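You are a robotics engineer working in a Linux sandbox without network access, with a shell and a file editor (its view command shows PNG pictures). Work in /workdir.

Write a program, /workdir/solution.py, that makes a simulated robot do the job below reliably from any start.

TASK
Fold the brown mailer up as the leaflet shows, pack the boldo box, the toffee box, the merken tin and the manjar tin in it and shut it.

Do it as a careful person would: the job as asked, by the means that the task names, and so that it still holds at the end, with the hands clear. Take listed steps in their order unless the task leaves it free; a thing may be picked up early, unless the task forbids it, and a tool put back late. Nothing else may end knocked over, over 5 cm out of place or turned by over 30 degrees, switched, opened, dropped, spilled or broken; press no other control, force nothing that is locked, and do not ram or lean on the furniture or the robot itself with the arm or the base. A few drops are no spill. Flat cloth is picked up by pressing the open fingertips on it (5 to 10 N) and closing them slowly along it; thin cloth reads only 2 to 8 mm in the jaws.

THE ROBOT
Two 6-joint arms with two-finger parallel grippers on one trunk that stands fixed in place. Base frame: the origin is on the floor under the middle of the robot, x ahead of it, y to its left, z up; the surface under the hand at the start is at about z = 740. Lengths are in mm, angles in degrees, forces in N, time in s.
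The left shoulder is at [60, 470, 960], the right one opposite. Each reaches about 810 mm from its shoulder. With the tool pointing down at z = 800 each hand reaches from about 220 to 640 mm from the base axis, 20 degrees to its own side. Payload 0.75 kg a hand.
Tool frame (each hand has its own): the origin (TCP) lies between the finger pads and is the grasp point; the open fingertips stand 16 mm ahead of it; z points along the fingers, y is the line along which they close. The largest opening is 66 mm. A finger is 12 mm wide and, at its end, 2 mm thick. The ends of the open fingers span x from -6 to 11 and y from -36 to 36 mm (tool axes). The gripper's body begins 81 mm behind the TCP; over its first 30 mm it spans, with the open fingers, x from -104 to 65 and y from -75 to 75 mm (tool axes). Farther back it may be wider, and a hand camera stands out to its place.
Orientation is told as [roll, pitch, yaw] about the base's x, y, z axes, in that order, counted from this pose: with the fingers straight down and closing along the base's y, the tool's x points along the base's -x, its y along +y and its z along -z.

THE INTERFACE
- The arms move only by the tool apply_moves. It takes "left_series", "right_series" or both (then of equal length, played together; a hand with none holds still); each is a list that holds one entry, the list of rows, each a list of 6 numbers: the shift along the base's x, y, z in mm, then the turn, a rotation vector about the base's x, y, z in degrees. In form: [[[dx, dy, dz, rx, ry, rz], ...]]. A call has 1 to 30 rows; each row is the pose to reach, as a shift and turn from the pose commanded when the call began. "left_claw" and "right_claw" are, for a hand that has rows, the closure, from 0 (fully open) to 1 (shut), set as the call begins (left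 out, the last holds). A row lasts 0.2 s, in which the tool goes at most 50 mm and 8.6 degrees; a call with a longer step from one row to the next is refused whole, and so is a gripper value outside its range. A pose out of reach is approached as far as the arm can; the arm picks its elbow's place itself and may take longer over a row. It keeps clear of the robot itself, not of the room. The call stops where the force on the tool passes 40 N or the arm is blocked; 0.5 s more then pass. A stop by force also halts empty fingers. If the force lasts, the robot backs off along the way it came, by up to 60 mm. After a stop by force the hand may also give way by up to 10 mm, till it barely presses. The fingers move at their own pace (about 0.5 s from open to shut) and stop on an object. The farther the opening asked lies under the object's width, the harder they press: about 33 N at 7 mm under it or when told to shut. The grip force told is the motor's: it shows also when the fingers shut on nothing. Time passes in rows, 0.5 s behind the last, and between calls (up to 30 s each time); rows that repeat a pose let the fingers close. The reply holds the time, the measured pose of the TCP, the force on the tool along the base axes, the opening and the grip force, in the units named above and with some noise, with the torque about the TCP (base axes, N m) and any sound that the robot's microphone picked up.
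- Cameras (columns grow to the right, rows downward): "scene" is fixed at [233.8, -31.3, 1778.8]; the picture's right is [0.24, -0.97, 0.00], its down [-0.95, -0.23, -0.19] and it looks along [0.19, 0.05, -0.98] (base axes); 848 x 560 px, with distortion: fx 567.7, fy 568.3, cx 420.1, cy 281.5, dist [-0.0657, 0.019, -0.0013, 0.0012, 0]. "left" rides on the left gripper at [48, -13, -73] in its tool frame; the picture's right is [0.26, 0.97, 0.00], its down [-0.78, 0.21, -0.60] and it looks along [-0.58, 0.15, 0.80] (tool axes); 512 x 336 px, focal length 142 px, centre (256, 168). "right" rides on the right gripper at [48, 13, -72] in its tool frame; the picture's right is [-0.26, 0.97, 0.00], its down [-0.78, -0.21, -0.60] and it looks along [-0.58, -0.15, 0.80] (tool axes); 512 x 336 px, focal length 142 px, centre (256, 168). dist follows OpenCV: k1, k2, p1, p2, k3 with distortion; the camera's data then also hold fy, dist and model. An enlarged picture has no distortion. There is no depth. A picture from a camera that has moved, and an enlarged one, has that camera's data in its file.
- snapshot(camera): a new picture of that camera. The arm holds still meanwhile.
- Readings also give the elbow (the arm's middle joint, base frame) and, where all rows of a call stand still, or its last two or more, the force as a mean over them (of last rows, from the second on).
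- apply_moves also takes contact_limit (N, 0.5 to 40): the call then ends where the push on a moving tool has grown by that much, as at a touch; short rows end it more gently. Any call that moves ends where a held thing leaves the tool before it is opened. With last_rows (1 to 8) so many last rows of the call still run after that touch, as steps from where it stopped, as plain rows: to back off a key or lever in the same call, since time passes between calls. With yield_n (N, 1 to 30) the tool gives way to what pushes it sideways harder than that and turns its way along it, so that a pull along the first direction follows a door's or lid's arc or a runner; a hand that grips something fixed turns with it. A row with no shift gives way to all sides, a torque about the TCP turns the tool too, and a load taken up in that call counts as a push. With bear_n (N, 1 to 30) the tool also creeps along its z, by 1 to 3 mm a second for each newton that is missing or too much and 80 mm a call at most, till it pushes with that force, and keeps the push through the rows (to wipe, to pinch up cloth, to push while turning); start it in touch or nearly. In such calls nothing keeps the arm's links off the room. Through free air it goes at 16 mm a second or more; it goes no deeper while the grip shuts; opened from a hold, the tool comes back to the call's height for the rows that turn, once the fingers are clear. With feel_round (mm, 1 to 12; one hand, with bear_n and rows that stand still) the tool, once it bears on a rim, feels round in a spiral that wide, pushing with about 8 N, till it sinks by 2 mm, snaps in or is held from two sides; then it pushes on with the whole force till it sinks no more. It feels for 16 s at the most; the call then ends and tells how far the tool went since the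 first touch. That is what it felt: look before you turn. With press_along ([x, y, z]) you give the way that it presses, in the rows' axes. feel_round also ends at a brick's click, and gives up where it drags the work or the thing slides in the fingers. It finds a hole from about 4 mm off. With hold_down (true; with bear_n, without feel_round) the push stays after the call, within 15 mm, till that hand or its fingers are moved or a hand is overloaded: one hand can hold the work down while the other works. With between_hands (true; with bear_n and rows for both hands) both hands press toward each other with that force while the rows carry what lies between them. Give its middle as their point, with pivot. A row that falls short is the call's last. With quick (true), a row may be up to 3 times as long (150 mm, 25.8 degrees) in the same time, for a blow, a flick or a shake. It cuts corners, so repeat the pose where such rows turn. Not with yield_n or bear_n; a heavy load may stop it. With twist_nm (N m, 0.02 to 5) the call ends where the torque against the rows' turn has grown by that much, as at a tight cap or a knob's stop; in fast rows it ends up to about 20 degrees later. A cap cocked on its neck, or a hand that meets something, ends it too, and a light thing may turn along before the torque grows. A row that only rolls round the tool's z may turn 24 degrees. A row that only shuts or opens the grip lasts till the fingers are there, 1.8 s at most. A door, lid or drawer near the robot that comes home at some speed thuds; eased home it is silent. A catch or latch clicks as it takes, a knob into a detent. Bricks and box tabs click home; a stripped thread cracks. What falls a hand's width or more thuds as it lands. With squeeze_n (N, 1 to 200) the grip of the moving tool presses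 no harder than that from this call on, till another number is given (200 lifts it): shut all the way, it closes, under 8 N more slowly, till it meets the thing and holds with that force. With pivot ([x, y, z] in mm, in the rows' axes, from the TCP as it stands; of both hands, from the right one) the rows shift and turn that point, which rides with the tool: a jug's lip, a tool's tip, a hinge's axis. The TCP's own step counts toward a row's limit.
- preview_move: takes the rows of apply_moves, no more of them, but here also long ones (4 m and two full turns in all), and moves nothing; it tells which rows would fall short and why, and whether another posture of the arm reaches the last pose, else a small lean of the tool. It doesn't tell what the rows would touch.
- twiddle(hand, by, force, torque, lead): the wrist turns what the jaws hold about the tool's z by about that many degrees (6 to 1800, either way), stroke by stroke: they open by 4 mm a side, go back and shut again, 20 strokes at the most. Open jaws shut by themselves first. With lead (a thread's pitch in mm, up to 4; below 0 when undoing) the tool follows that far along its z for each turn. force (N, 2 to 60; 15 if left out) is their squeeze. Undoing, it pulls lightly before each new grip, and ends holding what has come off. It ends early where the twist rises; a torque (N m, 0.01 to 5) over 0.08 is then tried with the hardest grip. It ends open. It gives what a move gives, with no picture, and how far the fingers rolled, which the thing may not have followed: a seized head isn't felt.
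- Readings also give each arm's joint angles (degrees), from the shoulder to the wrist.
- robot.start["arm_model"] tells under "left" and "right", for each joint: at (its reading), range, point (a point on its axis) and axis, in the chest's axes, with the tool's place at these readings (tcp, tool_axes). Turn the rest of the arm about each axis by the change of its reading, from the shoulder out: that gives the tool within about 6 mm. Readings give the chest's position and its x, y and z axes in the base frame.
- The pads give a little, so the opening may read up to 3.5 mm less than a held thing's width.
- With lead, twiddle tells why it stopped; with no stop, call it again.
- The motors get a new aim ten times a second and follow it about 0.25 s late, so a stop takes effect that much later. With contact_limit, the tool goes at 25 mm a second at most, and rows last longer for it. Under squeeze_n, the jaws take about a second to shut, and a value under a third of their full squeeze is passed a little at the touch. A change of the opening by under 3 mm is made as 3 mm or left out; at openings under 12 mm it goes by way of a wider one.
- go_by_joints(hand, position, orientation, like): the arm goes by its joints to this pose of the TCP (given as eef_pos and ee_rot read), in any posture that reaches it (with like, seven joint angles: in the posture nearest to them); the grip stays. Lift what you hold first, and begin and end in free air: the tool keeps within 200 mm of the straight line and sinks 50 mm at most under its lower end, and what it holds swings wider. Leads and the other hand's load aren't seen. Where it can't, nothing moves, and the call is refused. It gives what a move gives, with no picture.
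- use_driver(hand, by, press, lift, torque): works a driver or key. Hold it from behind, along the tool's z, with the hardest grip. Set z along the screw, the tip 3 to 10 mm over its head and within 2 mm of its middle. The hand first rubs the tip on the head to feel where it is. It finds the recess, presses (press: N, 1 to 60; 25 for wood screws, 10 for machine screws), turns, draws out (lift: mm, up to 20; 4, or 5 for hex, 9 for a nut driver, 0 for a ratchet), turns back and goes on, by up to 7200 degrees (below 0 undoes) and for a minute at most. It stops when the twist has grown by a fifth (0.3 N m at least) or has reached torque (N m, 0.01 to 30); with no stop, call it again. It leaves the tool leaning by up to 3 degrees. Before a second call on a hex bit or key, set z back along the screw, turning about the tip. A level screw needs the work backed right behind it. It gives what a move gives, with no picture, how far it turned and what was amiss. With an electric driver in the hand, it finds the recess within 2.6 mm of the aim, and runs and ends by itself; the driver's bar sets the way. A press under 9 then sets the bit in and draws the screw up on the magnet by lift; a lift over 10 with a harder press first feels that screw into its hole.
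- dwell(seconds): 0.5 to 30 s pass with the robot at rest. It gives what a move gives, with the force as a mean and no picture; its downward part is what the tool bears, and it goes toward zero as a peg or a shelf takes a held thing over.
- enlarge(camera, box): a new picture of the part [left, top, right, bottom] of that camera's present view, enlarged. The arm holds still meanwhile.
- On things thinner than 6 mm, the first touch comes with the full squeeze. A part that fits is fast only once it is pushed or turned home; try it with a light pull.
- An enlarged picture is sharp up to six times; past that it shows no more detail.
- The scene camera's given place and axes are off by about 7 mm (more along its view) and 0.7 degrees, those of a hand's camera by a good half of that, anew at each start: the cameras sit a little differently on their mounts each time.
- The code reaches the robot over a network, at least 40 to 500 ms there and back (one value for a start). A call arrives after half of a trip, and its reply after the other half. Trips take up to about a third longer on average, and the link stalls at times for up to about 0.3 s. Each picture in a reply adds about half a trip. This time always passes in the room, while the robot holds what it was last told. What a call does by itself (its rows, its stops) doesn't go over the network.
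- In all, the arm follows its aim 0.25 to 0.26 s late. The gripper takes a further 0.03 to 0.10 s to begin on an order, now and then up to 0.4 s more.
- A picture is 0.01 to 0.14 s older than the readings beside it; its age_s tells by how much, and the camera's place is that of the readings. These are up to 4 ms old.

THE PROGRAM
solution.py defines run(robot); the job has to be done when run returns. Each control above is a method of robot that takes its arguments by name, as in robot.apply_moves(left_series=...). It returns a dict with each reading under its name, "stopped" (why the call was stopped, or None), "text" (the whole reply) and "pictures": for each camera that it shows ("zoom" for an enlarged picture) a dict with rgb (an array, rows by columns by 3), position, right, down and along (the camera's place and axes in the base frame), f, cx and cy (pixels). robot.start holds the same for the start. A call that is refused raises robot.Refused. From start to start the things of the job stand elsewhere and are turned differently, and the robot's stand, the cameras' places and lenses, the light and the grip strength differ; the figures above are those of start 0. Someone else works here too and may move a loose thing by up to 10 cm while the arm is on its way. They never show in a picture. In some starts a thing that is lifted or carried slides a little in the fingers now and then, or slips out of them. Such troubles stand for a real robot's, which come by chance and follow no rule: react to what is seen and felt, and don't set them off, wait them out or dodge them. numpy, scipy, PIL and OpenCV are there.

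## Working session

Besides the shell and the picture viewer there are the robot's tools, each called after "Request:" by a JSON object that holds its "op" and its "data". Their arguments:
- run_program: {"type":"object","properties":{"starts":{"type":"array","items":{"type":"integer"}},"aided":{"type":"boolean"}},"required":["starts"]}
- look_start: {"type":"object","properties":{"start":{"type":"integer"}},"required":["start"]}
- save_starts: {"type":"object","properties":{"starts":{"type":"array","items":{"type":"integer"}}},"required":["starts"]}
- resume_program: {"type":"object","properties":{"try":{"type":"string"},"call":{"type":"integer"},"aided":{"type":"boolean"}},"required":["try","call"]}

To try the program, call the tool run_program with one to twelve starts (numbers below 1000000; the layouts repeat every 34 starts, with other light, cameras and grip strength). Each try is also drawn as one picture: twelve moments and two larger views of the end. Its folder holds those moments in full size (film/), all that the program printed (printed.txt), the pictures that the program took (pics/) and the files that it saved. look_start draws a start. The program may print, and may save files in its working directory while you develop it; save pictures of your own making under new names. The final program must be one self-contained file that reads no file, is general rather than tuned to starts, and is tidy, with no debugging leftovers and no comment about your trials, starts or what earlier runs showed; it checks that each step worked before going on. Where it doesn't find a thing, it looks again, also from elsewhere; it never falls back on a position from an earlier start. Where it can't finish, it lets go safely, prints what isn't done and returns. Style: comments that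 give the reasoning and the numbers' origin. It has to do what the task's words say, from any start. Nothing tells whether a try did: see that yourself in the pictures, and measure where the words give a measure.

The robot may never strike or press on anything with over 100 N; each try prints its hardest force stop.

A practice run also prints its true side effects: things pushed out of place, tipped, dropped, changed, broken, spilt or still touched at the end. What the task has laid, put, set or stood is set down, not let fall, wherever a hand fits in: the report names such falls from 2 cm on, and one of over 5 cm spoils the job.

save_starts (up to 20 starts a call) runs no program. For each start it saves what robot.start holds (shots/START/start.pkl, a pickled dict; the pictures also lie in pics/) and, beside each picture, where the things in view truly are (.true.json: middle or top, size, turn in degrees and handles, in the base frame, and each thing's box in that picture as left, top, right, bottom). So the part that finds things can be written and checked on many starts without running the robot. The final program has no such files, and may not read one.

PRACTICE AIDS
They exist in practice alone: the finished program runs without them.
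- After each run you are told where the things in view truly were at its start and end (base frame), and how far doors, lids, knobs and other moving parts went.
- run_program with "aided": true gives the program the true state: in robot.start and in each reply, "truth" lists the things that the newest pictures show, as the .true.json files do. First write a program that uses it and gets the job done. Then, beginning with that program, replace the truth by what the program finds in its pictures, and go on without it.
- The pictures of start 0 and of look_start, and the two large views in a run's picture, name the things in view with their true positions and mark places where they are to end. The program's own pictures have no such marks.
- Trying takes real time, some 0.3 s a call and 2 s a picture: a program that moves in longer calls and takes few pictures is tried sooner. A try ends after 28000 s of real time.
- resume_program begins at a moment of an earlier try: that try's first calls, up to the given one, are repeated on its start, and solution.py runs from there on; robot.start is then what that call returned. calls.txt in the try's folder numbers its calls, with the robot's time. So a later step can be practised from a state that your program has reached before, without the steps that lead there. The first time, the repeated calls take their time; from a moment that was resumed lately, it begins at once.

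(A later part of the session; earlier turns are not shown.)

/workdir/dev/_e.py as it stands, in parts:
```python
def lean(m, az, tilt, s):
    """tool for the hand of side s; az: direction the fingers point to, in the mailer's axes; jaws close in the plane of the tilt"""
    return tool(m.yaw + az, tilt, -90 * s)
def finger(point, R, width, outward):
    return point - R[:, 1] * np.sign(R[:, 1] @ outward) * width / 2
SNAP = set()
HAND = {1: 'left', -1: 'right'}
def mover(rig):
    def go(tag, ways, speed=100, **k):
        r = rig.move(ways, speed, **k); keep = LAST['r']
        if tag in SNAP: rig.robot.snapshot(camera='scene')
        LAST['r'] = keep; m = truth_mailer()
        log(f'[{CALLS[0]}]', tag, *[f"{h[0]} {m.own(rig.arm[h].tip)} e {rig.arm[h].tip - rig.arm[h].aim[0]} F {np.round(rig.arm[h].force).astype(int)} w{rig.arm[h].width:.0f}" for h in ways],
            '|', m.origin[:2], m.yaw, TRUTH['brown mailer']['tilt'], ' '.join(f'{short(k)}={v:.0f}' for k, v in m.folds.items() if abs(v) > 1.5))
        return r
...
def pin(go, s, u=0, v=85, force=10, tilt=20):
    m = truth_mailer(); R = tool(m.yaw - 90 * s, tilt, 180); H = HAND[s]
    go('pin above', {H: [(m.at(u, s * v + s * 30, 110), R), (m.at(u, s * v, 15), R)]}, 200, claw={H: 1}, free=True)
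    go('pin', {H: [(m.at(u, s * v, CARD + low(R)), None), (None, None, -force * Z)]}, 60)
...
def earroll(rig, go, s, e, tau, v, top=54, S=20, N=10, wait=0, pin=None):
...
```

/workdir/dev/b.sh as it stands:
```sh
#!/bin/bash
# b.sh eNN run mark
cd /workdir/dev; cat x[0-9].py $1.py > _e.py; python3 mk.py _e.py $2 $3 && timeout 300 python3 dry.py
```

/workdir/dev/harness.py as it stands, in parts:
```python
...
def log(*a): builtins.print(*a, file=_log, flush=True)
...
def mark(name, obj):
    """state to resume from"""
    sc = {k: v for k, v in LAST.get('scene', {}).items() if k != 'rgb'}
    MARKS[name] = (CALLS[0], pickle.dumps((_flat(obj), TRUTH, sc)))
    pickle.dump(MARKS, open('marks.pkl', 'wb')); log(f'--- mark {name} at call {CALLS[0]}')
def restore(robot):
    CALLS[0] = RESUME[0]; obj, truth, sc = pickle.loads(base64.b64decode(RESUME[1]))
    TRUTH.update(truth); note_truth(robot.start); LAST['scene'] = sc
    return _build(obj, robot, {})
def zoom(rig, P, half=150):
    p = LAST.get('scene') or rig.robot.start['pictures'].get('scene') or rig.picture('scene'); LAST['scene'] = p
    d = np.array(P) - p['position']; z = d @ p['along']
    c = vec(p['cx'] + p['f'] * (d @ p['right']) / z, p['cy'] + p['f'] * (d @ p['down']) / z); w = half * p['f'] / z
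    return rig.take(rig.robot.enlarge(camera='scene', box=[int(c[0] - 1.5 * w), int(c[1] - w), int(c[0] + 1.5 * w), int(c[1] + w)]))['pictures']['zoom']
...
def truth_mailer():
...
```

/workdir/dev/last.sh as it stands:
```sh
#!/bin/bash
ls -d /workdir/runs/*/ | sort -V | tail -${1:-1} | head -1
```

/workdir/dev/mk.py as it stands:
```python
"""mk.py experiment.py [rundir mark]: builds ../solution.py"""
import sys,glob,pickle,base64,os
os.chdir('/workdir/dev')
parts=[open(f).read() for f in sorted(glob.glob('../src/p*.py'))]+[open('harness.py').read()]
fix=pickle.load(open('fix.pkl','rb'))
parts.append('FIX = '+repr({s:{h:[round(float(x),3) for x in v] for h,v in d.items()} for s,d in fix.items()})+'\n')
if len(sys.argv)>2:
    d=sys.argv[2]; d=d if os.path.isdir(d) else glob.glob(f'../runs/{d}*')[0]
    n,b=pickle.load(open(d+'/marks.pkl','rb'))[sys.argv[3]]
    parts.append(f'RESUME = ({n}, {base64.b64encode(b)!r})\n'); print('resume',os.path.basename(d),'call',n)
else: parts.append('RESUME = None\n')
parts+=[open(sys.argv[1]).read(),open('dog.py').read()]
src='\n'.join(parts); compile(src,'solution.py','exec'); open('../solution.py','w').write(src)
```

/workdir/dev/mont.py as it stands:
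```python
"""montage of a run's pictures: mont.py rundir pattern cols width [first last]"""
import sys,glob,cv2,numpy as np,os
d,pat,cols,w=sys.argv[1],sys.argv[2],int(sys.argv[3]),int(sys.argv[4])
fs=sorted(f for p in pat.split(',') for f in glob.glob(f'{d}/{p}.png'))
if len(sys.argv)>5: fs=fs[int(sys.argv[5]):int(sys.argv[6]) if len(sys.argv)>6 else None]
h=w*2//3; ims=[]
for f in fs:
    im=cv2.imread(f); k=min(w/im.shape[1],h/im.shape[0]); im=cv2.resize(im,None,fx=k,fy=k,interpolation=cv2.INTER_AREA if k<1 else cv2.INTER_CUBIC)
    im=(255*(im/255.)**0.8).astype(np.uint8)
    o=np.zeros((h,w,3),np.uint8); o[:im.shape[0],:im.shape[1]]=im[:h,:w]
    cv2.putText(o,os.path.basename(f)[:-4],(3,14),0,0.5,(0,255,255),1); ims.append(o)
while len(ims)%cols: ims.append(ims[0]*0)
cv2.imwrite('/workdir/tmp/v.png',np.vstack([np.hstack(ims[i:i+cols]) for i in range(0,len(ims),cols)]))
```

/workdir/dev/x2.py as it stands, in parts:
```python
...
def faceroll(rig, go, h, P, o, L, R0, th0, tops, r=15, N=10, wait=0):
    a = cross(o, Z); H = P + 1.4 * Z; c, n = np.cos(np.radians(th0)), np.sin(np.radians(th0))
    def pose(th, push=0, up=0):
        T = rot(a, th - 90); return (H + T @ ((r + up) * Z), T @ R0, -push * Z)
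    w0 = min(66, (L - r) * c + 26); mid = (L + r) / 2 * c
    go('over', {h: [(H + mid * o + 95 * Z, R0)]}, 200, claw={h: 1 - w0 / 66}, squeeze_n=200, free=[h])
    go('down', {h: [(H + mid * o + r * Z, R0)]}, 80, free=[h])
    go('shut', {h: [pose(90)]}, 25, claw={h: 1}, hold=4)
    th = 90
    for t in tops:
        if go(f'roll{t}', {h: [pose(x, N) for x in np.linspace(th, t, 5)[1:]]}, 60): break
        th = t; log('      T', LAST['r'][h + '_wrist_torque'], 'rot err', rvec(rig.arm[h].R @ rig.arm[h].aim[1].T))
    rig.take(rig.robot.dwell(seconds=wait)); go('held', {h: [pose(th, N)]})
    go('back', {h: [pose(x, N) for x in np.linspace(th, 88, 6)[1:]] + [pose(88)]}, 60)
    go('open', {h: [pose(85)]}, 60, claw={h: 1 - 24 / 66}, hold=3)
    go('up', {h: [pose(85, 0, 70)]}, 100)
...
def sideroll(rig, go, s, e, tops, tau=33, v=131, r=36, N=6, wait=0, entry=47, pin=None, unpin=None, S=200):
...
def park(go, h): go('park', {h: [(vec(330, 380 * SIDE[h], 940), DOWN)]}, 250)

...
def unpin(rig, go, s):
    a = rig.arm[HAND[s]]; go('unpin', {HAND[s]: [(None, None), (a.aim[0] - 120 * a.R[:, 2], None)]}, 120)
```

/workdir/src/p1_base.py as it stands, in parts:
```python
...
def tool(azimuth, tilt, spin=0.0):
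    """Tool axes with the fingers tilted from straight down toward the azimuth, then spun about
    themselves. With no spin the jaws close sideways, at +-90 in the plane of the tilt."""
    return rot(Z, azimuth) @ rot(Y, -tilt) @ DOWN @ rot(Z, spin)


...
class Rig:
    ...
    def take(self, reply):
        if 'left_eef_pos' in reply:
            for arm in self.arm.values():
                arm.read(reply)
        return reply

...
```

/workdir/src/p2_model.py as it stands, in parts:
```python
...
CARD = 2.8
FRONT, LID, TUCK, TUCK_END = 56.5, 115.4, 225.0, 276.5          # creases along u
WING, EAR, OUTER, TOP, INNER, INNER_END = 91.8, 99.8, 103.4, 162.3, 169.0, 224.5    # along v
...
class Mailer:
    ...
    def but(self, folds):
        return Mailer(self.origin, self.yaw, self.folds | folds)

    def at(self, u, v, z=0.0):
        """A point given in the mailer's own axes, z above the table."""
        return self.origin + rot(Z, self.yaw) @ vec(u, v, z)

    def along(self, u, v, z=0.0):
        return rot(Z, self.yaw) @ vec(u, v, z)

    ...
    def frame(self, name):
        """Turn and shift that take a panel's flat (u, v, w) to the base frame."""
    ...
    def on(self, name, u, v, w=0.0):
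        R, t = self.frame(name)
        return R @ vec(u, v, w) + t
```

```bash
cd /workdir; cat > dev/lg.sh <<'E'
#!/bin/bash
# compact log of the last run; $1: extra sed
grep -v "over \|above\|   at\|park\|unpin" $(/workdir/dev/last.sh)/log.txt | sed 's/ e \[[^]]*\]//g; s/  */ /g; s/\[ /[/g; s/ \]/]/g' | cut -c1-190
E
chmod +x dev/lg.sh; dev/lg.sh
```

```text
 ![55] right hand out of reach, approached as far as the arm can: row 1 (row 1: the arm would meet the robot's body; short by 6.0 mm and 1.0 degrees)
[55] press l [-12.1 148.8 9.1] F [-4 6 5] w0 r [-7.9 -148.4 12.9] F [1 0 5] w0 | [277. 29.] -9.0 0 b=87 Lbear=6
 ![56] stopped in row 4 (right hand): the force on the tool passed its limit at 42 N (the readings are from after the stop) (hand on the robot's body); the commanded pose is now the measured
[56] drag l [-4.7 146.3 3.9] F [8 -7 -2] w0 r [-24.2 -131.4 9.1] F [3 2 1] w0 | [294. 17.] -10.0 0 b=82 Lbear=6
[57] drag l [-5.1 146. 3.3] F [-12 4 18] w0 r [-1.7 -128.9 5.1] F [-10 -4 10] w0 | [331. 10.] -9.0 0 b=82 Lbear=6
[58] drag l [-3.8 146.5 3.5] F [-14 4 17] w0 r [-1. -130.8 5.1] F [-10 -4 12] w0 | [367. 6.] -9.0 0 b=78 Lbear=6
[59] more l [-4.3 147.4 3.3] F [-14 0 14] w0 r [1.3 -137. 5.] F [6 10 -2] w0 | [370. 6.] -9.0 0 b=78 Lbear=6
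[60] more l [-4.3 148.1 3.5] F [-9 1 12] w0 r [3.5 -154.2 5.3] F [-7 -6 3] w0 | [379. 18.] -10.0 0 b=80 Lbear=6
[61] more l [-4.4 148.9 3.6] F [9 -10 1] w0 r [0.6 -158.6 5.1] F [7 6 0] w0 | [381. 24.] -10.0 0 b=80 Lbear=6
[62] up l [-9.7 174.8 87.7] F [1 -2 -8] w0 r [-0.4 -185.8 90.7] F [9 8 -6] w0 | [381. 24.] -10.0 0 b=73 Lbear=6
[64] pin r [-49.8 -60.8 5.4] F [-1 -5 21] w0 | [381. 24.] -10.0 0 b=73 Lbear=6
[66] pre l [-80.2 119.7 16.] F [2 -3 5] w66 | [381. 25.] -10.0 0 b=73 Lbear=6
[67] touch l [-80. 120.6 4.2] F [1 -2 10] w66 | [381. 25.] -10.0 0 b=73 Lbear=6
[68] push l [-79.3 119.9 4.5] F [2 7 8] w66 | [381. 25.] -10.0 0 b=73 Lbear=6
[69] lift l [-80.6 99.3 42.8] F [0 4 -7] w66 | [381. 25.] -10.0 0 b=73 Lfear=51 Lbear=6
[70] off l [-80.2 123.3 8.3] F [2 -2 5] w66 | [381. 25.] -10.0 0 b=73 Lfear=24 Lbear=6
[71] clear l [-78.5 124. 77.9] F [-1 1 -8] w66 | [381. 25.] -10.0 0 b=73 Lfear=24 Lbear=6
[74] pre l [-86.1 125.4 16.8] F [-6 5 5] w66 | [381. 26.] -10.0 0 b=73 Lfear=24 Lbear=6
[75] down l [-83.3 120.1 6.4] F [-5 6 6] w66 | [381. 26.] -10.0 0 b=73 Lfear=24 Lbear=6
[77] shut l [-83.9 120.2 6.2] F [-6 4 4] w51 | [382. 25.] -10.0 0 b=73 Lfear=24 Lbear=6
 grip 19.4 edge 2.8228713569106545 54.311177709918525
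[78] roll10 l [-83.2 120.9 7.1] F [-7 4 7] w51 | [381. 26.] -10.0 0 f=9 b=73 Lfear=14 Lbear=6
 grip 19.1 rot err [0.1 -0.2 -0.2]
[79] roll54 l [-73.3 121.3 24.7] F [-13 7 14] w51 | [382. 24.] -11.0 0 f=52 b=72 Lfear=12 Lbear=6
 grip 17.9 rot err [-0.9 -0.6 -0.5]
[81] pin r [-25.4 -69.4 5.2] F [0 0 12] w0 | [382. 24.] -11.0 0 f=52 b=73 Lfear=12 Lbear=6
[83] back l [-78.5 120.9 19.1] F [12 -6 -1] w51 | [382. 24.] -11.0 0 f=36 b=73 Lfear=14 Lbear=6
[84] open l [-79.8 119.7 22.3] F [0 1 -4] w58 | [383. 23.] -11.0 0 f=27 b=73 Lfear=20 Lbear=6
[85] up1 l [-73.8 125. 29.1] F [-1 0 -8] w58 | [383. 23.] -11.0 0 f=27 b=73 Lfear=22 Lbear=6
[86] up l [-42.9 151.2 102.5] F [11 -6 -3] w58 | [383. 23.] -11.0 0 f=27 b=73 Lfear=22 Lbear=6
--- mark r at call 86
[88] pre l [-97.4 148.6 52.2] F [-5 4 7] w66 | [383. 23.] -11.0 0 f=27 b=73 Lfear=22 Lbear=6
[89] in l [-78.6 128. 27.] F [-4 4 8] w66 | [383. 23.] -11.0 0 f=27 b=73 Lfear=22 Lbear=6
[91] half l [-78.8 125.9 28.] F [-3 3 -11] w30 | [383. 23.] -11.0 0 f=27 b=73 Lfear=22 Lbear=6
[93] shut l [-76.5 127.5 29.3] F [-4 4 -2] w2 | [383. 23.] -11.0 0 f=49 b=73 Lbear=6
[94] rise l [-74.7 127.7 30.8] F [-6 5 0] w2 | [383. 23.] -11.0 0 f=54 b=73 Lbear=6
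[97] roll90 l [-55.5 130. 36.7] F [-8 2 8] w2 | [386. 20.] -10.0 0 f=87 b=73 Lfear=2 Lbear=7
 T [-0.17, -0.39, 0.21] rot err [-0.1 -1. -1.] [29.6 28.5 117. 64.2 39.9 49.4]
[98] roll120 l [-37.1 130.3 32.1] F [-10 4 9] w2 | [386. 20.] -10.0 0 f=118 b=73 Lfear=2 Lbear=7
 T [-0.24, -0.26, 0.19] rot err [-0.4 -1.2 -0.2] [25.4 44.1 91.1 47.5 70.3 81.9]
[99] roll140 l [-30.4 130. 25.7] F [-13 6 13] w2 | [387. 20.] -10.0 0 f=137 b=73 Lbear=7
 T [-0.04, -0.41, 0.19] rot err [-0.7 -0.8 -0.1] [23.8 57.9 72.2 47.7 90.9 96.8]
[102] held l [-29.9 129.9 26.] F [-6 3 11] w2 | [387. 20.] -10.0 0 f=137 b=73 Lbear=7
[103] back l [-55.7 130.2 38.] F [5 -3 -8] w2 | [389. 21.] -8.0 2 f=82 b=73 Lfear=3 Lbear=7
[104] open l [-58.4 132.6 35.5] F [10 -4 -8] w36 | [389. 20.] -8.0 0 f=81 b=73 Lfear=9 Lbear=7
[106] out l [-67.3 229.3 122.3] F [9 -4 -6] w36 | [389. 20.] -8.0 0 f=81 b=73 Lfear=9 Lbear=7
--- mark front at call 106
```

```bash
cd /workdir/dev; cat > x4.py <<'E'
def earpush(rig, go, s, e, top=145, wait=29, spin=90, az=(25, -20), rad=37, z0=28, tilt=48, wall=88):
    m = truth_mailer(); h = HAND[s]; name = 'back' if e > 0 else 'front'; ear = f'{h} {name} ear'; a0, w0 = m.folds[ear], m.folds[name]
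    def pose(al, off=0, back=0):
        k = m.but({ear: al, name: np.interp(al, (a0, a0 + 25), (w0, wall))}); Q, t = k.frame(ear); n = -Q[:, 2]
        R = tool(m.yaw - s * (90 + e * np.interp(al, (0, 140), az)), tilt, spin * s)
        return (k.on(ear, e * (FRONT + z0), s * (EAR + rad), -CARD / 2) + n * (7 * abs(n @ R[:, 0]) + 2 * abs(n @ R[:, 1]) + off) - back * R[:, 2], R)
    go('over', {h: [pose(a0, 10, 110), pose(a0, 10, 45)]}, 200, claw={h: 1}, free=[h])
    go('near', {h: [pose(a0, 8)]}, 60, free=[h])
    al = a0
    for t in (45, 90, top):
        go(f'ear{t}', {h: [pose(x) for x in np.linspace(al, t, 5)]}, 50); al = t
    rig.take(rig.robot.dwell(seconds=wait)); go('held', {h: [pose(al)]})
    go('back', {h: [pose(x) for x in np.linspace(al, 85, 6)] + [pose(75, 4)]}, 50)
    go('out', {h: [pose(75, 4, 100)]}, 120)
E
cat > e23.py <<'E'
LIMIT = 900
@guarded
def run(robot):
    rig = restore(robot); go = mover(rig); m = truth_mailer()
    s = 1; SNAP.update(('held', 'out', 'ear45', 'ear90'))
    pin(go, -s, u=-10, v=10, force=14, tilt=25)
    earpush(rig, go, s, 1); mark('be', rig)
    earpush(rig, go, s, -1, az=(25, 0)); mark('fe', rig)
    zoom(rig, m.at(0, 60, 50), 120)
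E
./b.sh e23 057 front
```

```text
resume 057_start23 call 106
--- mark fe at call 134

['held', 'back', 'out']
110 near l {'rail/left wing': 4}
```

Request:
{"op": "resume_program", "data": {"try": "057_start23", "call": 106, "aided": true}}

```text
start 23: the program ran to its end; ended at 403 s after 29 calls; force stops 1, the hardest at 42 N; side effects: parcel is still touched; picture: runs/058_start23/film.png
truly, at the start (base frame, mm): brown mailer middle [358.0, -11.0, 741.0], turned -96.0 degrees; boldo box middle [606.0, 305.0, 755.0], turned 84.0 degrees; brown mailer inside top [362.0, -12.0, 743.0], turned -96.0 degrees; toffee box middle [384.0, 352.0, 751.0], turned 166.0 degrees; merken tin middle [440.0, -312.0, 755.0], turned -35.0 degrees; manjar tin middle [524.0, -247.0, 755.0], turned -176.0 degrees; brown mailer left inner wall middle [379.0, 186.0, 741.0], turned to 0.0 degrees (shut 90.0, open 0.0); brown mailer right outer wall middle [343.0, -143.0, 741.0], turned to -0.0 degrees (shut 90.0, open 0.0); brown mailer left wall top middle [376.0, 154.0, 741.0], turned to 0.0 degrees (shut 90.0, open 0.0); brown mailer right wall top middle [340.0, -176.0, 741.0], turned to 0.0 degrees (shut 90.0, open 0.0); brown mailer right front ear middle [260.0, -126.0, 741.0], turned to -0.0 degrees (shut 90.0, open 0.0); brown mailer left outer wall middle [372.0, 121.0, 741.0], turned to -0.0 degrees (shut 90.0, open 0.0); brown mailer right inner wall middle [336.0, -208.0, 741.0], turned to 0.0 degrees (shut 90.0, open 0.0); brown mailer right back ear middle [428.0, -145.0, 741.0], turned to 0.0 degrees (shut 90.0, open 0.0); brown mailer left front ear middle [287.0, 122.0, 741.0], turned to -0.0 degrees (shut 90.0, open 0.0); brown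 mailer left back ear middle [455.0, 104.0, 741.0], turned to 0.0 degrees (shut 90.0, open 0.0)
truly, at the end (base frame, mm): brown mailer middle [390.0, 20.0, 741.0], turned -98.0 degrees; boldo box middle [606.0, 305.0, 755.0], turned 84.0 degrees; brown mailer inside top [394.0, 20.0, 743.0], turned -98.0 degrees; toffee box middle [384.0, 352.0, 751.0], turned 166.0 degrees; merken tin middle [440.0, -312.0, 755.0], turned -35.0 degrees; manjar tin middle [524.0, -247.0, 755.0], turned -176.0 degrees; brown mailer front wall middle [326.0, 30.0, 770.0], turned to 74.6 degrees (shut 90.0, open 0.0); brown mailer back wall middle [455.0, 11.0, 770.0], turned to 71.7 degrees (shut 90.0, open 0.0); brown mailer right outer wall middle [371.0, -111.0, 741.0], turned to 0.0 degrees (shut 90.0, open 0.0); brown mailer left inner wall middle [418.0, 217.0, 743.0], turned to 0.0 degrees (shut 90.0, open 0.0); brown mailer right front ear middle [308.0, -94.0, 769.0], turned to -1.1 degrees (shut 90.0, open 0.0); brown mailer left front ear middle [365.0, 131.0, 775.0], turned to 77.1 degrees (shut 90.0, open 0.0); brown mailer left wall top middle [413.0, 185.0, 742.0], turned to 0.7 degrees (shut 90.0, open 0.0); brown mailer right back ear middle [437.0, -112.0, 768.0], turned to -0.9 degrees (shut 90.0, open 0.0); brown mailer left back ear middle [446.0, 118.0, 776.0], turned to 79.5 degrees (shut 90.0, open 0.0); brown mailer left outer wall middle [409.0, 152.0, 742.0], turned to 0.7 degrees (shut 90.0, open 0.0)
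truly, parts that move: brown mailer left inner wall turns from 90 (shut) to 0 (open) degrees: 0 at the start, 0 to 0.1 on the way, 0 at the end; brown mailer right outer wall turns from 90 (shut) to 0 (open) degrees: -0 at the start, -0 to 0.1 on the way, 0 at the end; brown mailer left wall top turns from 90 (shut) to 0 (open) degrees: 0 at the start, 0 to 0.9 on the way, 0.7 at the end; brown mailer right wall top turns from 90 (shut) to 0 (open) degrees: 0 at the start, 0 to 0.3 on the way, 0.2 at the end; brown mailer right front ear turns from 90 (shut) to 0 (open) degrees: -0 at the start, -1.3 to 0.9 on the way, -1.1 at the end; brown mailer left outer wall turns from 90 (shut) to 0 (open) degrees: -0 at the start, -0.1 to 1.2 on the way, 0.7 at the end; brown mailer right inner wall turns from 90 (shut) to 0 (open) degrees: 0 at the start, -0.1 to 0 on the way, -0.1 at the end; brown mailer right back ear turns from 90 (shut) to 0 (open) degrees: 0 at the start, -1.2 to 0 on the way, -0.9 at the end
```

```bash
cd /workdir; dev/lg.sh; python3 dev/mont.py $(dev/last.sh) 'pics/*zoom' 1 900
```

```text
[108] pin r [-11.2 -9.3 5.7] F [-5 -6 17] w0 | [389. 20.] -8.0 0 f=81 b=73 Lfear=9 Lbear=7
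[110] near l [77.8 138.6 23.3] F [3 0 4] w0 | [389. 20.] -8.0 0 f=81 b=73 Lfear=9 Lbear=7
[112] ear45 l [39.1 133.8 32.2] F [15 -3 -8] w0 | [389. 20.] -8.0 0 f=81 b=80 Lfear=9 Lbear=43
[114] ear90 l [20.6 104.3 30.2] F [11 -4 -9] w0 | [389. 20.] -8.0 0 f=81 b=80 Lfear=9 Lbear=87
[115] ear145 l [31.3 74.6 30.3] F [-6 6 5] w0 | [389. 20.] -8.0 0 f=81 b=72 Lfear=9 Lbear=130
[118] held l [32.7 73.5 29.4] F [-2 1 2] w0 | [390. 20.] -8.0 0 f=81 b=72 Lfear=9 Lbear=134
[119] back l [23.5 118.7 29.8] F [-11 4 5] w0 | [390. 20.] -8.0 0 f=81 b=72 Lfear=9 Lbear=80
[121] out l [23.7 190.2 96.5] F [12 -4 -6] w0 | [390. 20.] -8.0 0 f=81 b=72 Lfear=9 Lbear=80
--- mark be at call 121
[123] near l [-71.2 139.9 26.4] F [-5 4 8] w0 | [390. 20.] -8.0 0 f=81 b=72 Lfear=9 Lbear=80
[125] ear45 l [-38.8 130.4 29.8] F [-8 3 5] w0 | [390. 20.] -8.0 0 f=81 b=72 Lfear=40 Lbear=80
[127] ear90 l [-20.9 107.2 31.6] F [-8 5 4] w0 | [390. 20.] -8.0 0 f=81 b=72 Lfear=81 Lbear=80
[128] ear145 l [-26.9 78.5 32.1] F [-8 5 5] w0 | [390. 20.] -8.0 0 f=75 b=72 Lfear=128 Lbear=80
[131] held l [-26.8 76.8 31.7] F [0 1 1] w0 | [390. 20.] -8.0 0 f=75 b=72 Lfear=130 Lbear=80
[132] back l [-24.3 116.8 32.6] F [9 -5 -9] w0 | [390. 20.] -8.0 0 f=75 b=72 Lfear=77 Lbear=80
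[134] out l [-39.5 190.7 98.6] F [9 -3 -7] w0 | [390. 20.] -8.0 0 f=75 b=72 Lfear=77 Lbear=80
--- mark fe at call 134
```

View /workdir/tmp/v.png

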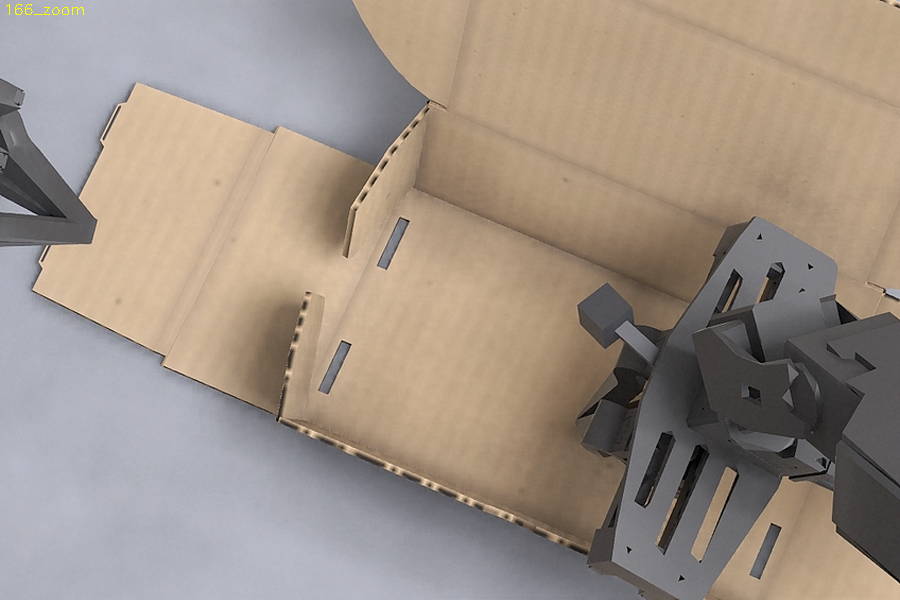

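```bash
cd /workdir/dev
sed -i "s/    rig.take(rig.robot.dwell(seconds=wait)); go('held', {h: \[pose(th, N)\]})/    for _ in range(int(np.ceil(wait \/ 30))): rig.take(rig.robot.dwell(seconds=min(wait, 30)))\n    go('held', {h: [pose(th, N)]})/" x2.py; grep -n "range(int" x2.py
sed -i "s/return (k.on(ear, e \* (FRONT + z0)/return (k.on(ear, e * (FRONT + np.interp(al, (80, 135), z0))/; s/z0=28/z0=(28, 9)/" x4.py
cat > e24.py <<'E'
LIMIT = 900
@guarded
def run(robot):
    rig = restore(robot); go = mover(rig); m = truth_mailer()
    s = 1; e = -1; SNAP.update(('out', 'held', 'ear90'))
    sideroll(rig, go, s, e, (90, 120, 143), tau=33, v=128, r=38, N=10, wait=120, unpin=lambda: (unpin(rig, go, -s), park(go, HAND[-s])))
    mark('front', rig)
    pin(go, -s, u=-10, v=10, force=14, tilt=25)
    earpush(rig, go, s, -1, az=(25, 0), wall=84); mark('fe', rig)
E
./b.sh e24 057 r
```

```text
42:    for _ in range(int(np.ceil(wait / 30))): rig.take(rig.robot.dwell(seconds=min(wait, 30)))
82:    for _ in range(int(np.ceil(wait / 30))): rig.take(rig.robot.dwell(seconds=min(wait, 30)))
resume 057_start23 call 86
fast joints left [ 30.   1. 145.  90.  24.  15.] [ 33.   4. 148. 119.  23. -15.]
fast joints left [ 33.   4. 148. 119.  23. -15.] [ 37.   8. 151. 145.  29. -41.]
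--- mark fe at call 121

['held', 'back', 'out']
97 roll143 l {'cube/left wing': 2, 'rail/table': -2}
102 held l {'rail/table': -2, 'cube/left wing': 2}
```

Request:
{"op": "resume_program", "data": {"try": "057_start23", "call": 86, "aided": true}}

```text
start 23: the program ran to its end; ended at 448 s after 35 calls; force stops 1, the hardest at 42 N; side effects: parcel is still touched; picture: runs/059_start23/film.png
truly, at the start (base frame, mm): brown mailer middle [358.0, -11.0, 741.0], turned -96.0 degrees; boldo box middle [606.0, 305.0, 755.0], turned 84.0 degrees; brown mailer inside top [362.0, -12.0, 743.0], turned -96.0 degrees; toffee box middle [384.0, 352.0, 751.0], turned 166.0 degrees; merken tin middle [440.0, -312.0, 755.0], turned -35.0 degrees; manjar tin middle [524.0, -247.0, 755.0], turned -176.0 degrees; brown mailer left inner wall middle [379.0, 186.0, 741.0], turned to 0.0 degrees (shut 90.0, open 0.0); brown mailer right outer wall middle [343.0, -143.0, 741.0], turned to -0.0 degrees (shut 90.0, open 0.0); brown mailer left wall top middle [376.0, 154.0, 741.0], turned to 0.0 degrees (shut 90.0, open 0.0); brown mailer right wall top middle [340.0, -176.0, 741.0], turned to 0.0 degrees (shut 90.0, open 0.0); brown mailer right front ear middle [260.0, -126.0, 741.0], turned to -0.0 degrees (shut 90.0, open 0.0); brown mailer left outer wall middle [372.0, 121.0, 741.0], turned to -0.0 degrees (shut 90.0, open 0.0); brown mailer right inner wall middle [336.0, -208.0, 741.0], turned to 0.0 degrees (shut 90.0, open 0.0); brown mailer right back ear middle [428.0, -145.0, 741.0], turned to 0.0 degrees (shut 90.0, open 0.0); brown mailer left front ear middle [287.0, 122.0, 741.0], turned to -0.0 degrees (shut 90.0, open 0.0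); brown mailer left back ear middle [455.0, 104.0, 741.0], turned to 0.0 degrees (shut 90.0, open 0.0)
truly, at the end (base frame, mm): brown mailer middle [383.0, 19.0, 741.0], turned -100.0 degrees; boldo box middle [606.0, 305.0, 755.0], turned 84.0 degrees; brown mailer inside top [387.0, 18.0, 743.0], turned -100.0 degrees; toffee box middle [384.0, 352.0, 751.0], turned 166.0 degrees; merken tin middle [440.0, -312.0, 755.0], turned -35.0 degrees; manjar tin middle [524.0, -247.0, 755.0], turned -176.0 degrees; brown mailer front wall middle [322.0, 30.0, 770.0], turned to 79.3 degrees (shut 90.0, open 0.0); brown mailer back wall middle [447.0, 7.0, 770.0], turned to 73.0 degrees (shut 90.0, open 0.0); brown mailer right outer wall middle [359.0, -112.0, 742.0], turned to 0.1 degrees (shut 90.0, open 0.0); brown mailer right front ear middle [299.0, -92.0, 769.0], turned to -1.1 degrees (shut 90.0, open 0.0); brown mailer left inner wall middle [419.0, 214.0, 743.0], turned to 0.0 degrees (shut 90.0, open 0.0); brown mailer left front ear middle [365.0, 127.0, 774.0], turned to 82.9 degrees (shut 90.0, open 0.0); brown mailer left wall top middle [413.0, 182.0, 742.0], turned to 0.7 degrees (shut 90.0, open 0.0); brown mailer right back ear middle [425.0, -116.0, 768.0], turned to -0.9 degrees (shut 90.0, open 0.0); brown mailer left outer wall middle [407.0, 150.0, 742.0], turned to 0.6 degrees (shut 90.0, open 0.0); brown mailer lid middle [472.0, 3.0, 850.0], turned to -0.1 degrees (shut 90.0, open 0.0)
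truly, parts that move: brown mailer left inner wall turns from 90 (shut) to 0 (open) degrees: 0 at the start, 0 to 0.1 on the way, 0 at the end; brown mailer right outer wall turns from 90 (shut) to 0 (open) degrees: -0 at the start, -0.1 to 0.1 on the way, 0.1 at the end; brown mailer left wall top turns from 90 (shut) to 0 (open) degrees: 0 at the start, 0 to 0.9 on the way, 0.7 at the end; brown mailer right wall top turns from 90 (shut) to 0 (open) degrees: 0 at the start, 0 to 0.3 on the way, 0.2 at the end; brown mailer right front ear turns from 90 (shut) to 0 (open) degrees: -0 at the start, -1.2 to 0.9 on the way, -1.1 at the end; brown mailer left outer wall turns from 90 (shut) to 0 (open) degrees: -0 at the start, -0.1 to 3.1 on the way, 0.6 at the end; brown mailer right inner wall turns from 90 (shut) to 0 (open) degrees: 0 at the start, -0.1 to 0 on the way, -0.1 at the end; brown mailer right back ear turns from 90 (shut) to 0 (open) degrees: 0 at the start, -1.2 to 0 on the way, -0.9 at the end
```

```bash
cd /workdir; dev/lg.sh | tail -n +6
```

```text
[95] roll90 l [-56. 130.5 38.6] F [-9 4 12] w2 | [386. 20.] -10.0 1 f=87 b=73 Lfear=2 Lbear=7
 T [-0.3, -0.33, 0.17] rot err [-0.5 -1.2 -0.7] [31.3 27.1 116.6 58.5 37.7 56.3]
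[96] roll120 l [-37. 130.5 33.8] F [-9 3 12] w2 | [387. 20.] -10.0 0 f=119 b=73 Lbear=7
 T [-0.04, -0.2, 0.11] rot err [-0.5 -1. -0.] [26.6 44. 88.9 43.4 71.4 85.7]
[97] roll143 l [-28.6 130.5 27.] F [-15 8 19] w2 | [387. 20.] -10.0 0 f=137 b=73 Lbear=7
 T [-0.05, -0.39, 0.06] rot err [-1.2 -0.6 -0.6] [24.7 61.2 65.1 45.1 96.8 100.9]
[103] held l [-29.1 131.4 26.] F [-2 2 14] w2 | [387. 19.] -11.0 3 f=139 b=73 Lfear=-4 Lbear=7 Lout=3
[104] back l [-58.2 131.7 38.9] F [3 -1 -7] w2 | [382. 19.] -11.0 2 f=83 b=73 Lbear=7 Lout=2
[105] open l [-58.5 132.7 37.8] F [10 -5 -7] w36 | [383. 19.] -10.0 0 f=83 b=73 Lfear=4 Lbear=7
[107] out l [-71.6 222.7 129.4] F [9 -4 -5] w36 | [383. 19.] -10.0 0 f=83 b=73 Lfear=4 Lbear=7
--- mark front at call 107
[109] pin r [-10.1 -10.1 5.8] F [1 1 17] w0 | [383. 19.] -10.0 0 f=83 b=73 Lfear=4 Lbear=7
[111] near l [-72.2 139.2 25.2] F [-5 4 6] w0 | [383. 19.] -10.0 0 f=83 b=73 Lfear=5 Lbear=7
[112] ear45 l [-38.3 128.7 33.] F [-9 4 5] w0 | [383. 19.] -10.0 0 f=83 b=73 Lfear=39 Lbear=7
[114] ear90 l [-21.7 105.2 29.7] F [-8 5 5] w0 | [383. 19.] -10.0 0 f=84 b=73 Lfear=83 Lbear=7
[115] ear145 l [-26.9 76.1 14.6] F [-8 5 5] w0 | [383. 19.] -10.0 0 f=79 b=73 Lfear=138 Lbear=7
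[118] held l [-26. 74.3 14.2] F [0 1 2] w0 | [383. 19.] -10.0 0 f=79 b=73 Lfear=139 Lbear=7
[119] back l [-25.4 115.4 33.1] F [9 -4 -9] w0 | [383. 19.] -10.0 0 f=79 b=73 Lfear=83 Lbear=7
[121] out l [-40.8 185.9 99.] F [9 -4 -7] w0 | [383. 19.] -10.0 0 f=79 b=73 Lfear=83 Lbear=7
--- mark fe at call 121
```

```bash
cd /workdir/dev
cat >> x4.py <<'E'
def precrease(rig, go, s, top=165, wait=20, F=8):
    m = truth_mailer(); h = HAND[s]; out = m.along(0, s); R = lean(m, -90 * s, 8, s)
    def pad(p, push=np.zeros(3)): return (finger(p, R, 66, out), R, push)
    def arc(g, off=0):
        k = m.but({h + ' outer': 0, h + ' top': g / 2, h + ' inner': g / 2}); Q, t = k.frame(h + ' inner')
        d = np.interp(g, (55, 90), (0, 14))
        return pad(k.on(h + ' inner', 0, s * (INNER_END - d), -CARD / 2 - off), -np.interp(g, (45, 75), (F, 0)) * s * Q[:, 1])
    E = m.at(0, s * INNER_END)
    go('above', {h: [pad(E + 3 * out + 90 * Z), pad(E + 3 * out + 40 * Z)]}, 200, claw={h: 0}, free=[h])
    go('pre', {h: [pad(E + 3 * out + 10 * Z)]}, free=[h])
    go('touch', {h: [pad(E + 3 * out), pad(E + 3 * out, -5 * Z)]}, 40)
    go('push', {h: [pad(E, -6 * Z - 5 * out), pad(E, -6 * Z - F * out)]}, 40)
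    g = 0
    for t in (24, 55, 90, 130, top):
        go(f'arc{t}', {h: [arc(x) for x in np.linspace(g, t, 7)]}, 40); g = t
    rig.take(rig.robot.dwell(seconds=wait))
    go('back', {h: [arc(x) for x in np.linspace(top, 105, 6)] + [arc(92, 4)]}, 50)
    go('up', {h: [(arc(92, 4)[0] + 60 * Z, R)]}, 100)
def rollin(rig, go, s, F=7, tilt=30):
    m = truth_mailer(); h = HAND[s]; out = m.along(0, s); arm = rig.arm[h]
    def pad(p, push=np.zeros(3), tilt=tilt, w=66): R = lean(m, -90 * s, tilt, s); return (finger(p, R, w, out), R, push)
    def arc(th):
        k = m.but({h + ' outer': th}); Q, t = k.frame(h + ' outer'); d = np.interp(th, (0, 40, 70), (-2, 0, 12))
        return pad(k.on(h + ' outer', 0, s * (TOP - d), -CARD / 2), -np.interp(th, (30, 60), (F, 0)) * s * Q[:, 1])
    E = m.at(0, s * (TOP + 3), 1)
    go('above', {h: [pad(E + 12 * out + 90 * Z), pad(E + 8 * out + 40 * Z)]}, 200, claw={h: 0}, free=[h])
    go('pre', {h: [pad(E + 5 * out + 10 * Z)]}, free=[h])
    go('touch', {h: [pad(E + 4 * out), pad(E + 4 * out, -5 * Z)]}, 40)
    go('push', {h: [pad(E, -5 * Z - 5 * out), pad(E, -5 * Z - F * out)]}, 40)
    g = 0
    for t in (20, 45, 70, 91):
        go(f'out{t}', {h: [arc(x) for x in np.linspace(g, t, 5)]}, 40); g = t
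    P = lambda d: m.at(0, s * (OUTER + 1), 60.3 - d)
    go('narrow', {h: [pad(P(12), w=50)]}, 40, claw={h: 1 - 50 / 66}, hold=2)
    go('untilt', {h: [pad(P(12), tilt=15, w=50), pad(P(13), tilt=0, w=50)]}, 40)
    mark('untilt', rig)
    for d, w in ((24, 43), (30, 38), (35, 32), (40, 22), (42, 14), (42, 0)):
        go(f'w{w}', {h: [pad(P(d), -6 * Z, 0, max(w, 9))]}, 40, claw={h: 1 - w / 66}, hold=2)
    go('open', {h: [pad(P(42), tilt=0, w=9)]}, 40, claw={h: 1 - 24 / 66}, hold=3)
    go('up', {h: [pad(P(-40), tilt=0, w=9)]}, 80)
E
cat > e25.py <<'E'
LIMIT = 900
@guarded
def run(robot):
    rig = restore(robot); go = mover(rig); m = truth_mailer()
    s = 1; SNAP.update('arc24 arc55 arc90 arc130 arc165 up out20 out45 out70 out91 untilt w38 w22 w0 open'.split())
    precrease(rig, go, s); mark('pre', rig)
    rollin(rig, go, s); mark('in', rig)
    park(go, 'left'); zoom(rig, m.at(0, 60, 50), 120)
E
./b.sh e25 058 fe
```

```text
resume 058_start23 call 134
EXC ve
    rows = self.plan(ways, speed)
  File "solution.py", line 241, in plan
    raise Failed(f'the {h} hand cannot reach {np.round(pose[0])}')
sol.Failed: the left hand cannot reach [388. 213. 837.]

    raise Failed(f'the {h} hand cannot reach {np.round(pose[0])}')
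sol.Failed: the left hand cannot reach [388. 213. 837.]


[]
```

Request:
{"op": "resume_program", "data": {"try": "058_start23", "call": 134, "aided": true}}

```text
start 23: the program ran to its end; ended at 403 s after 0 calls; force stops 0; side effects: parcel is still touched; picture: runs/060_start23/film.png
truly, at the start (base frame, mm): brown mailer middle [358.0, -11.0, 741.0], turned -96.0 degrees; boldo box middle [606.0, 305.0, 755.0], turned 84.0 degrees; brown mailer inside top [362.0, -12.0, 743.0], turned -96.0 degrees; toffee box middle [384.0, 352.0, 751.0], turned 166.0 degrees; merken tin middle [440.0, -312.0, 755.0], turned -35.0 degrees; manjar tin middle [524.0, -247.0, 755.0], turned -176.0 degrees; brown mailer left inner wall middle [379.0, 186.0, 741.0], turned to 0.0 degrees (shut 90.0, open 0.0); brown mailer right outer wall middle [343.0, -143.0, 741.0], turned to -0.0 degrees (shut 90.0, open 0.0); brown mailer left wall top middle [376.0, 154.0, 741.0], turned to 0.0 degrees (shut 90.0, open 0.0); brown mailer right wall top middle [340.0, -176.0, 741.0], turned to 0.0 degrees (shut 90.0, open 0.0); brown mailer right front ear middle [260.0, -126.0, 741.0], turned to -0.0 degrees (shut 90.0, open 0.0); brown mailer left outer wall middle [372.0, 121.0, 741.0], turned to -0.0 degrees (shut 90.0, open 0.0); brown mailer right inner wall middle [336.0, -208.0, 741.0], turned to 0.0 degrees (shut 90.0, open 0.0); brown mailer right back ear middle [428.0, -145.0, 741.0], turned to 0.0 degrees (shut 90.0, open 0.0); brown mailer left front ear middle [287.0, 122.0, 741.0], turned to -0.0 degrees (shut 90.0, open 0.0); brown mailer left back ear middle [455.0, 104.0, 741.0], turned to 0.0 degrees (shut 90.0, open 0.0)
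truly, at the end (base frame, mm): brown mailer middle [390.0, 20.0, 741.0], turned -98.0 degrees; boldo box middle [606.0, 305.0, 755.0], turned 84.0 degrees; brown mailer inside top [394.0, 20.0, 743.0], turned -98.0 degrees; toffee box middle [384.0, 352.0, 751.0], turned 166.0 degrees; merken tin middle [440.0, -312.0, 755.0], turned -35.0 degrees; manjar tin middle [524.0, -247.0, 755.0], turned -176.0 degrees; brown mailer front wall middle [326.0, 30.0, 770.0], turned to 74.6 degrees (shut 90.0, open 0.0); brown mailer back wall middle [455.0, 11.0, 770.0], turned to 71.7 degrees (shut 90.0, open 0.0); brown mailer right outer wall middle [371.0, -111.0, 741.0], turned to 0.0 degrees (shut 90.0, open 0.0); brown mailer left inner wall middle [418.0, 217.0, 743.0], turned to 0.0 degrees (shut 90.0, open 0.0); brown mailer right front ear middle [308.0, -94.0, 769.0], turned to -1.1 degrees (shut 90.0, open 0.0); brown mailer left front ear middle [365.0, 131.0, 775.0], turned to 77.1 degrees (shut 90.0, open 0.0); brown mailer left wall top middle [413.0, 185.0, 742.0], turned to 0.7 degrees (shut 90.0, open 0.0); brown mailer right back ear middle [437.0, -112.0, 768.0], turned to -0.9 degrees (shut 90.0, open 0.0); brown mailer left back ear middle [446.0, 118.0, 776.0], turned to 79.5 degrees (shut 90.0, open 0.0); brown mailer left outer wall middle [409.0, 152.0, 742.0], turned to 0.7 degrees (shut 90.0, open 0.0)
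truly, parts that move: brown mailer left inner wall turns from 90 (shut) to 0 (open) degrees: 0 at the start, 0 to 0 on the way, 0 at the end; brown mailer right outer wall turns from 90 (shut) to 0 (open) degrees: -0 at the start, -0 to -0 on the way, 0 at the end; brown mailer left wall top turns from 90 (shut) to 0 (open) degrees: 0 at the start, 0 to 0.8 on the way, 0.7 at the end; brown mailer right wall top turns from 90 (shut) to 0 (open) degrees: 0 at the start, 0 to 0.2 on the way, 0.2 at the end; brown mailer right front ear turns from 90 (shut) to 0 (open) degrees: -0 at the start, -1.3 to -0 on the way, -1.1 at the end; brown mailer left outer wall turns from 90 (shut) to 0 (open) degrees: -0 at the start, -0 to 0.8 on the way, 0.7 at the end; brown mailer right inner wall turns from 90 (shut) to 0 (open) degrees: 0 at the start, -0.1 to 0 on the way, -0.1 at the end; brown mailer right back ear turns from 90 (shut) to 0 (open) degrees: 0 at the start, -1 to 0 on the way, -0.9 at the end
EXC rows = self.plan(ways, speed)
  File "solution.py", line 241, in plan
    raise Failed(f'the {h} hand cannot reach {np.round(pose[0])}')
<run_path>.Failed: the left hand cannot reach [388. 213. 837.]
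```

```bash
cd /workdir; dev/lg.sh;  python3 dev/mont.py $(dev/last.sh) 'pics/*zoom' 1 800 -1
```

```text
Traceback (most recent call last):
 File "solution.py", line 450, in run
 try: f(Logged(robot))
 ~^^^^^^^^^^^^^^^
 File "solution.py", line 700, in run
 precrease(rig, go, s); mark('pre', rig)
 ~~~~~~~~~^^^^^^^^^^^^
 File "solution.py", line 663, in precrease
 File "solution.py", line 480, in go
 r = rig.move(ways, speed, **k); keep = LAST['r']
 File "solution.py", line 250, in move
 rows = self.plan(ways, speed)
 File "solution.py", line 241, in plan
 raise Failed(f'the {h} hand cannot reach {np.round(pose[0])}')
<run_path>.Failed: the left hand cannot reach [388. 213. 837.]
Traceback (most recent call last):
  File "/workdir/dev/mont.py", line 13, in <module>
    cv2.imwrite('/workdir/tmp/v.png',np.vstack([np.hstack(ims[i:i+cols]) for i in range(0,len(ims),cols)]))
                                     ~~~~~~~~~^^^^^^^^^^^^^^^^^^^^^^^^^^^^^^^^^^^^^^^^^^^^^^^^^^^^^^^^^^^^
ValueError: need at least one array to concatenate
```

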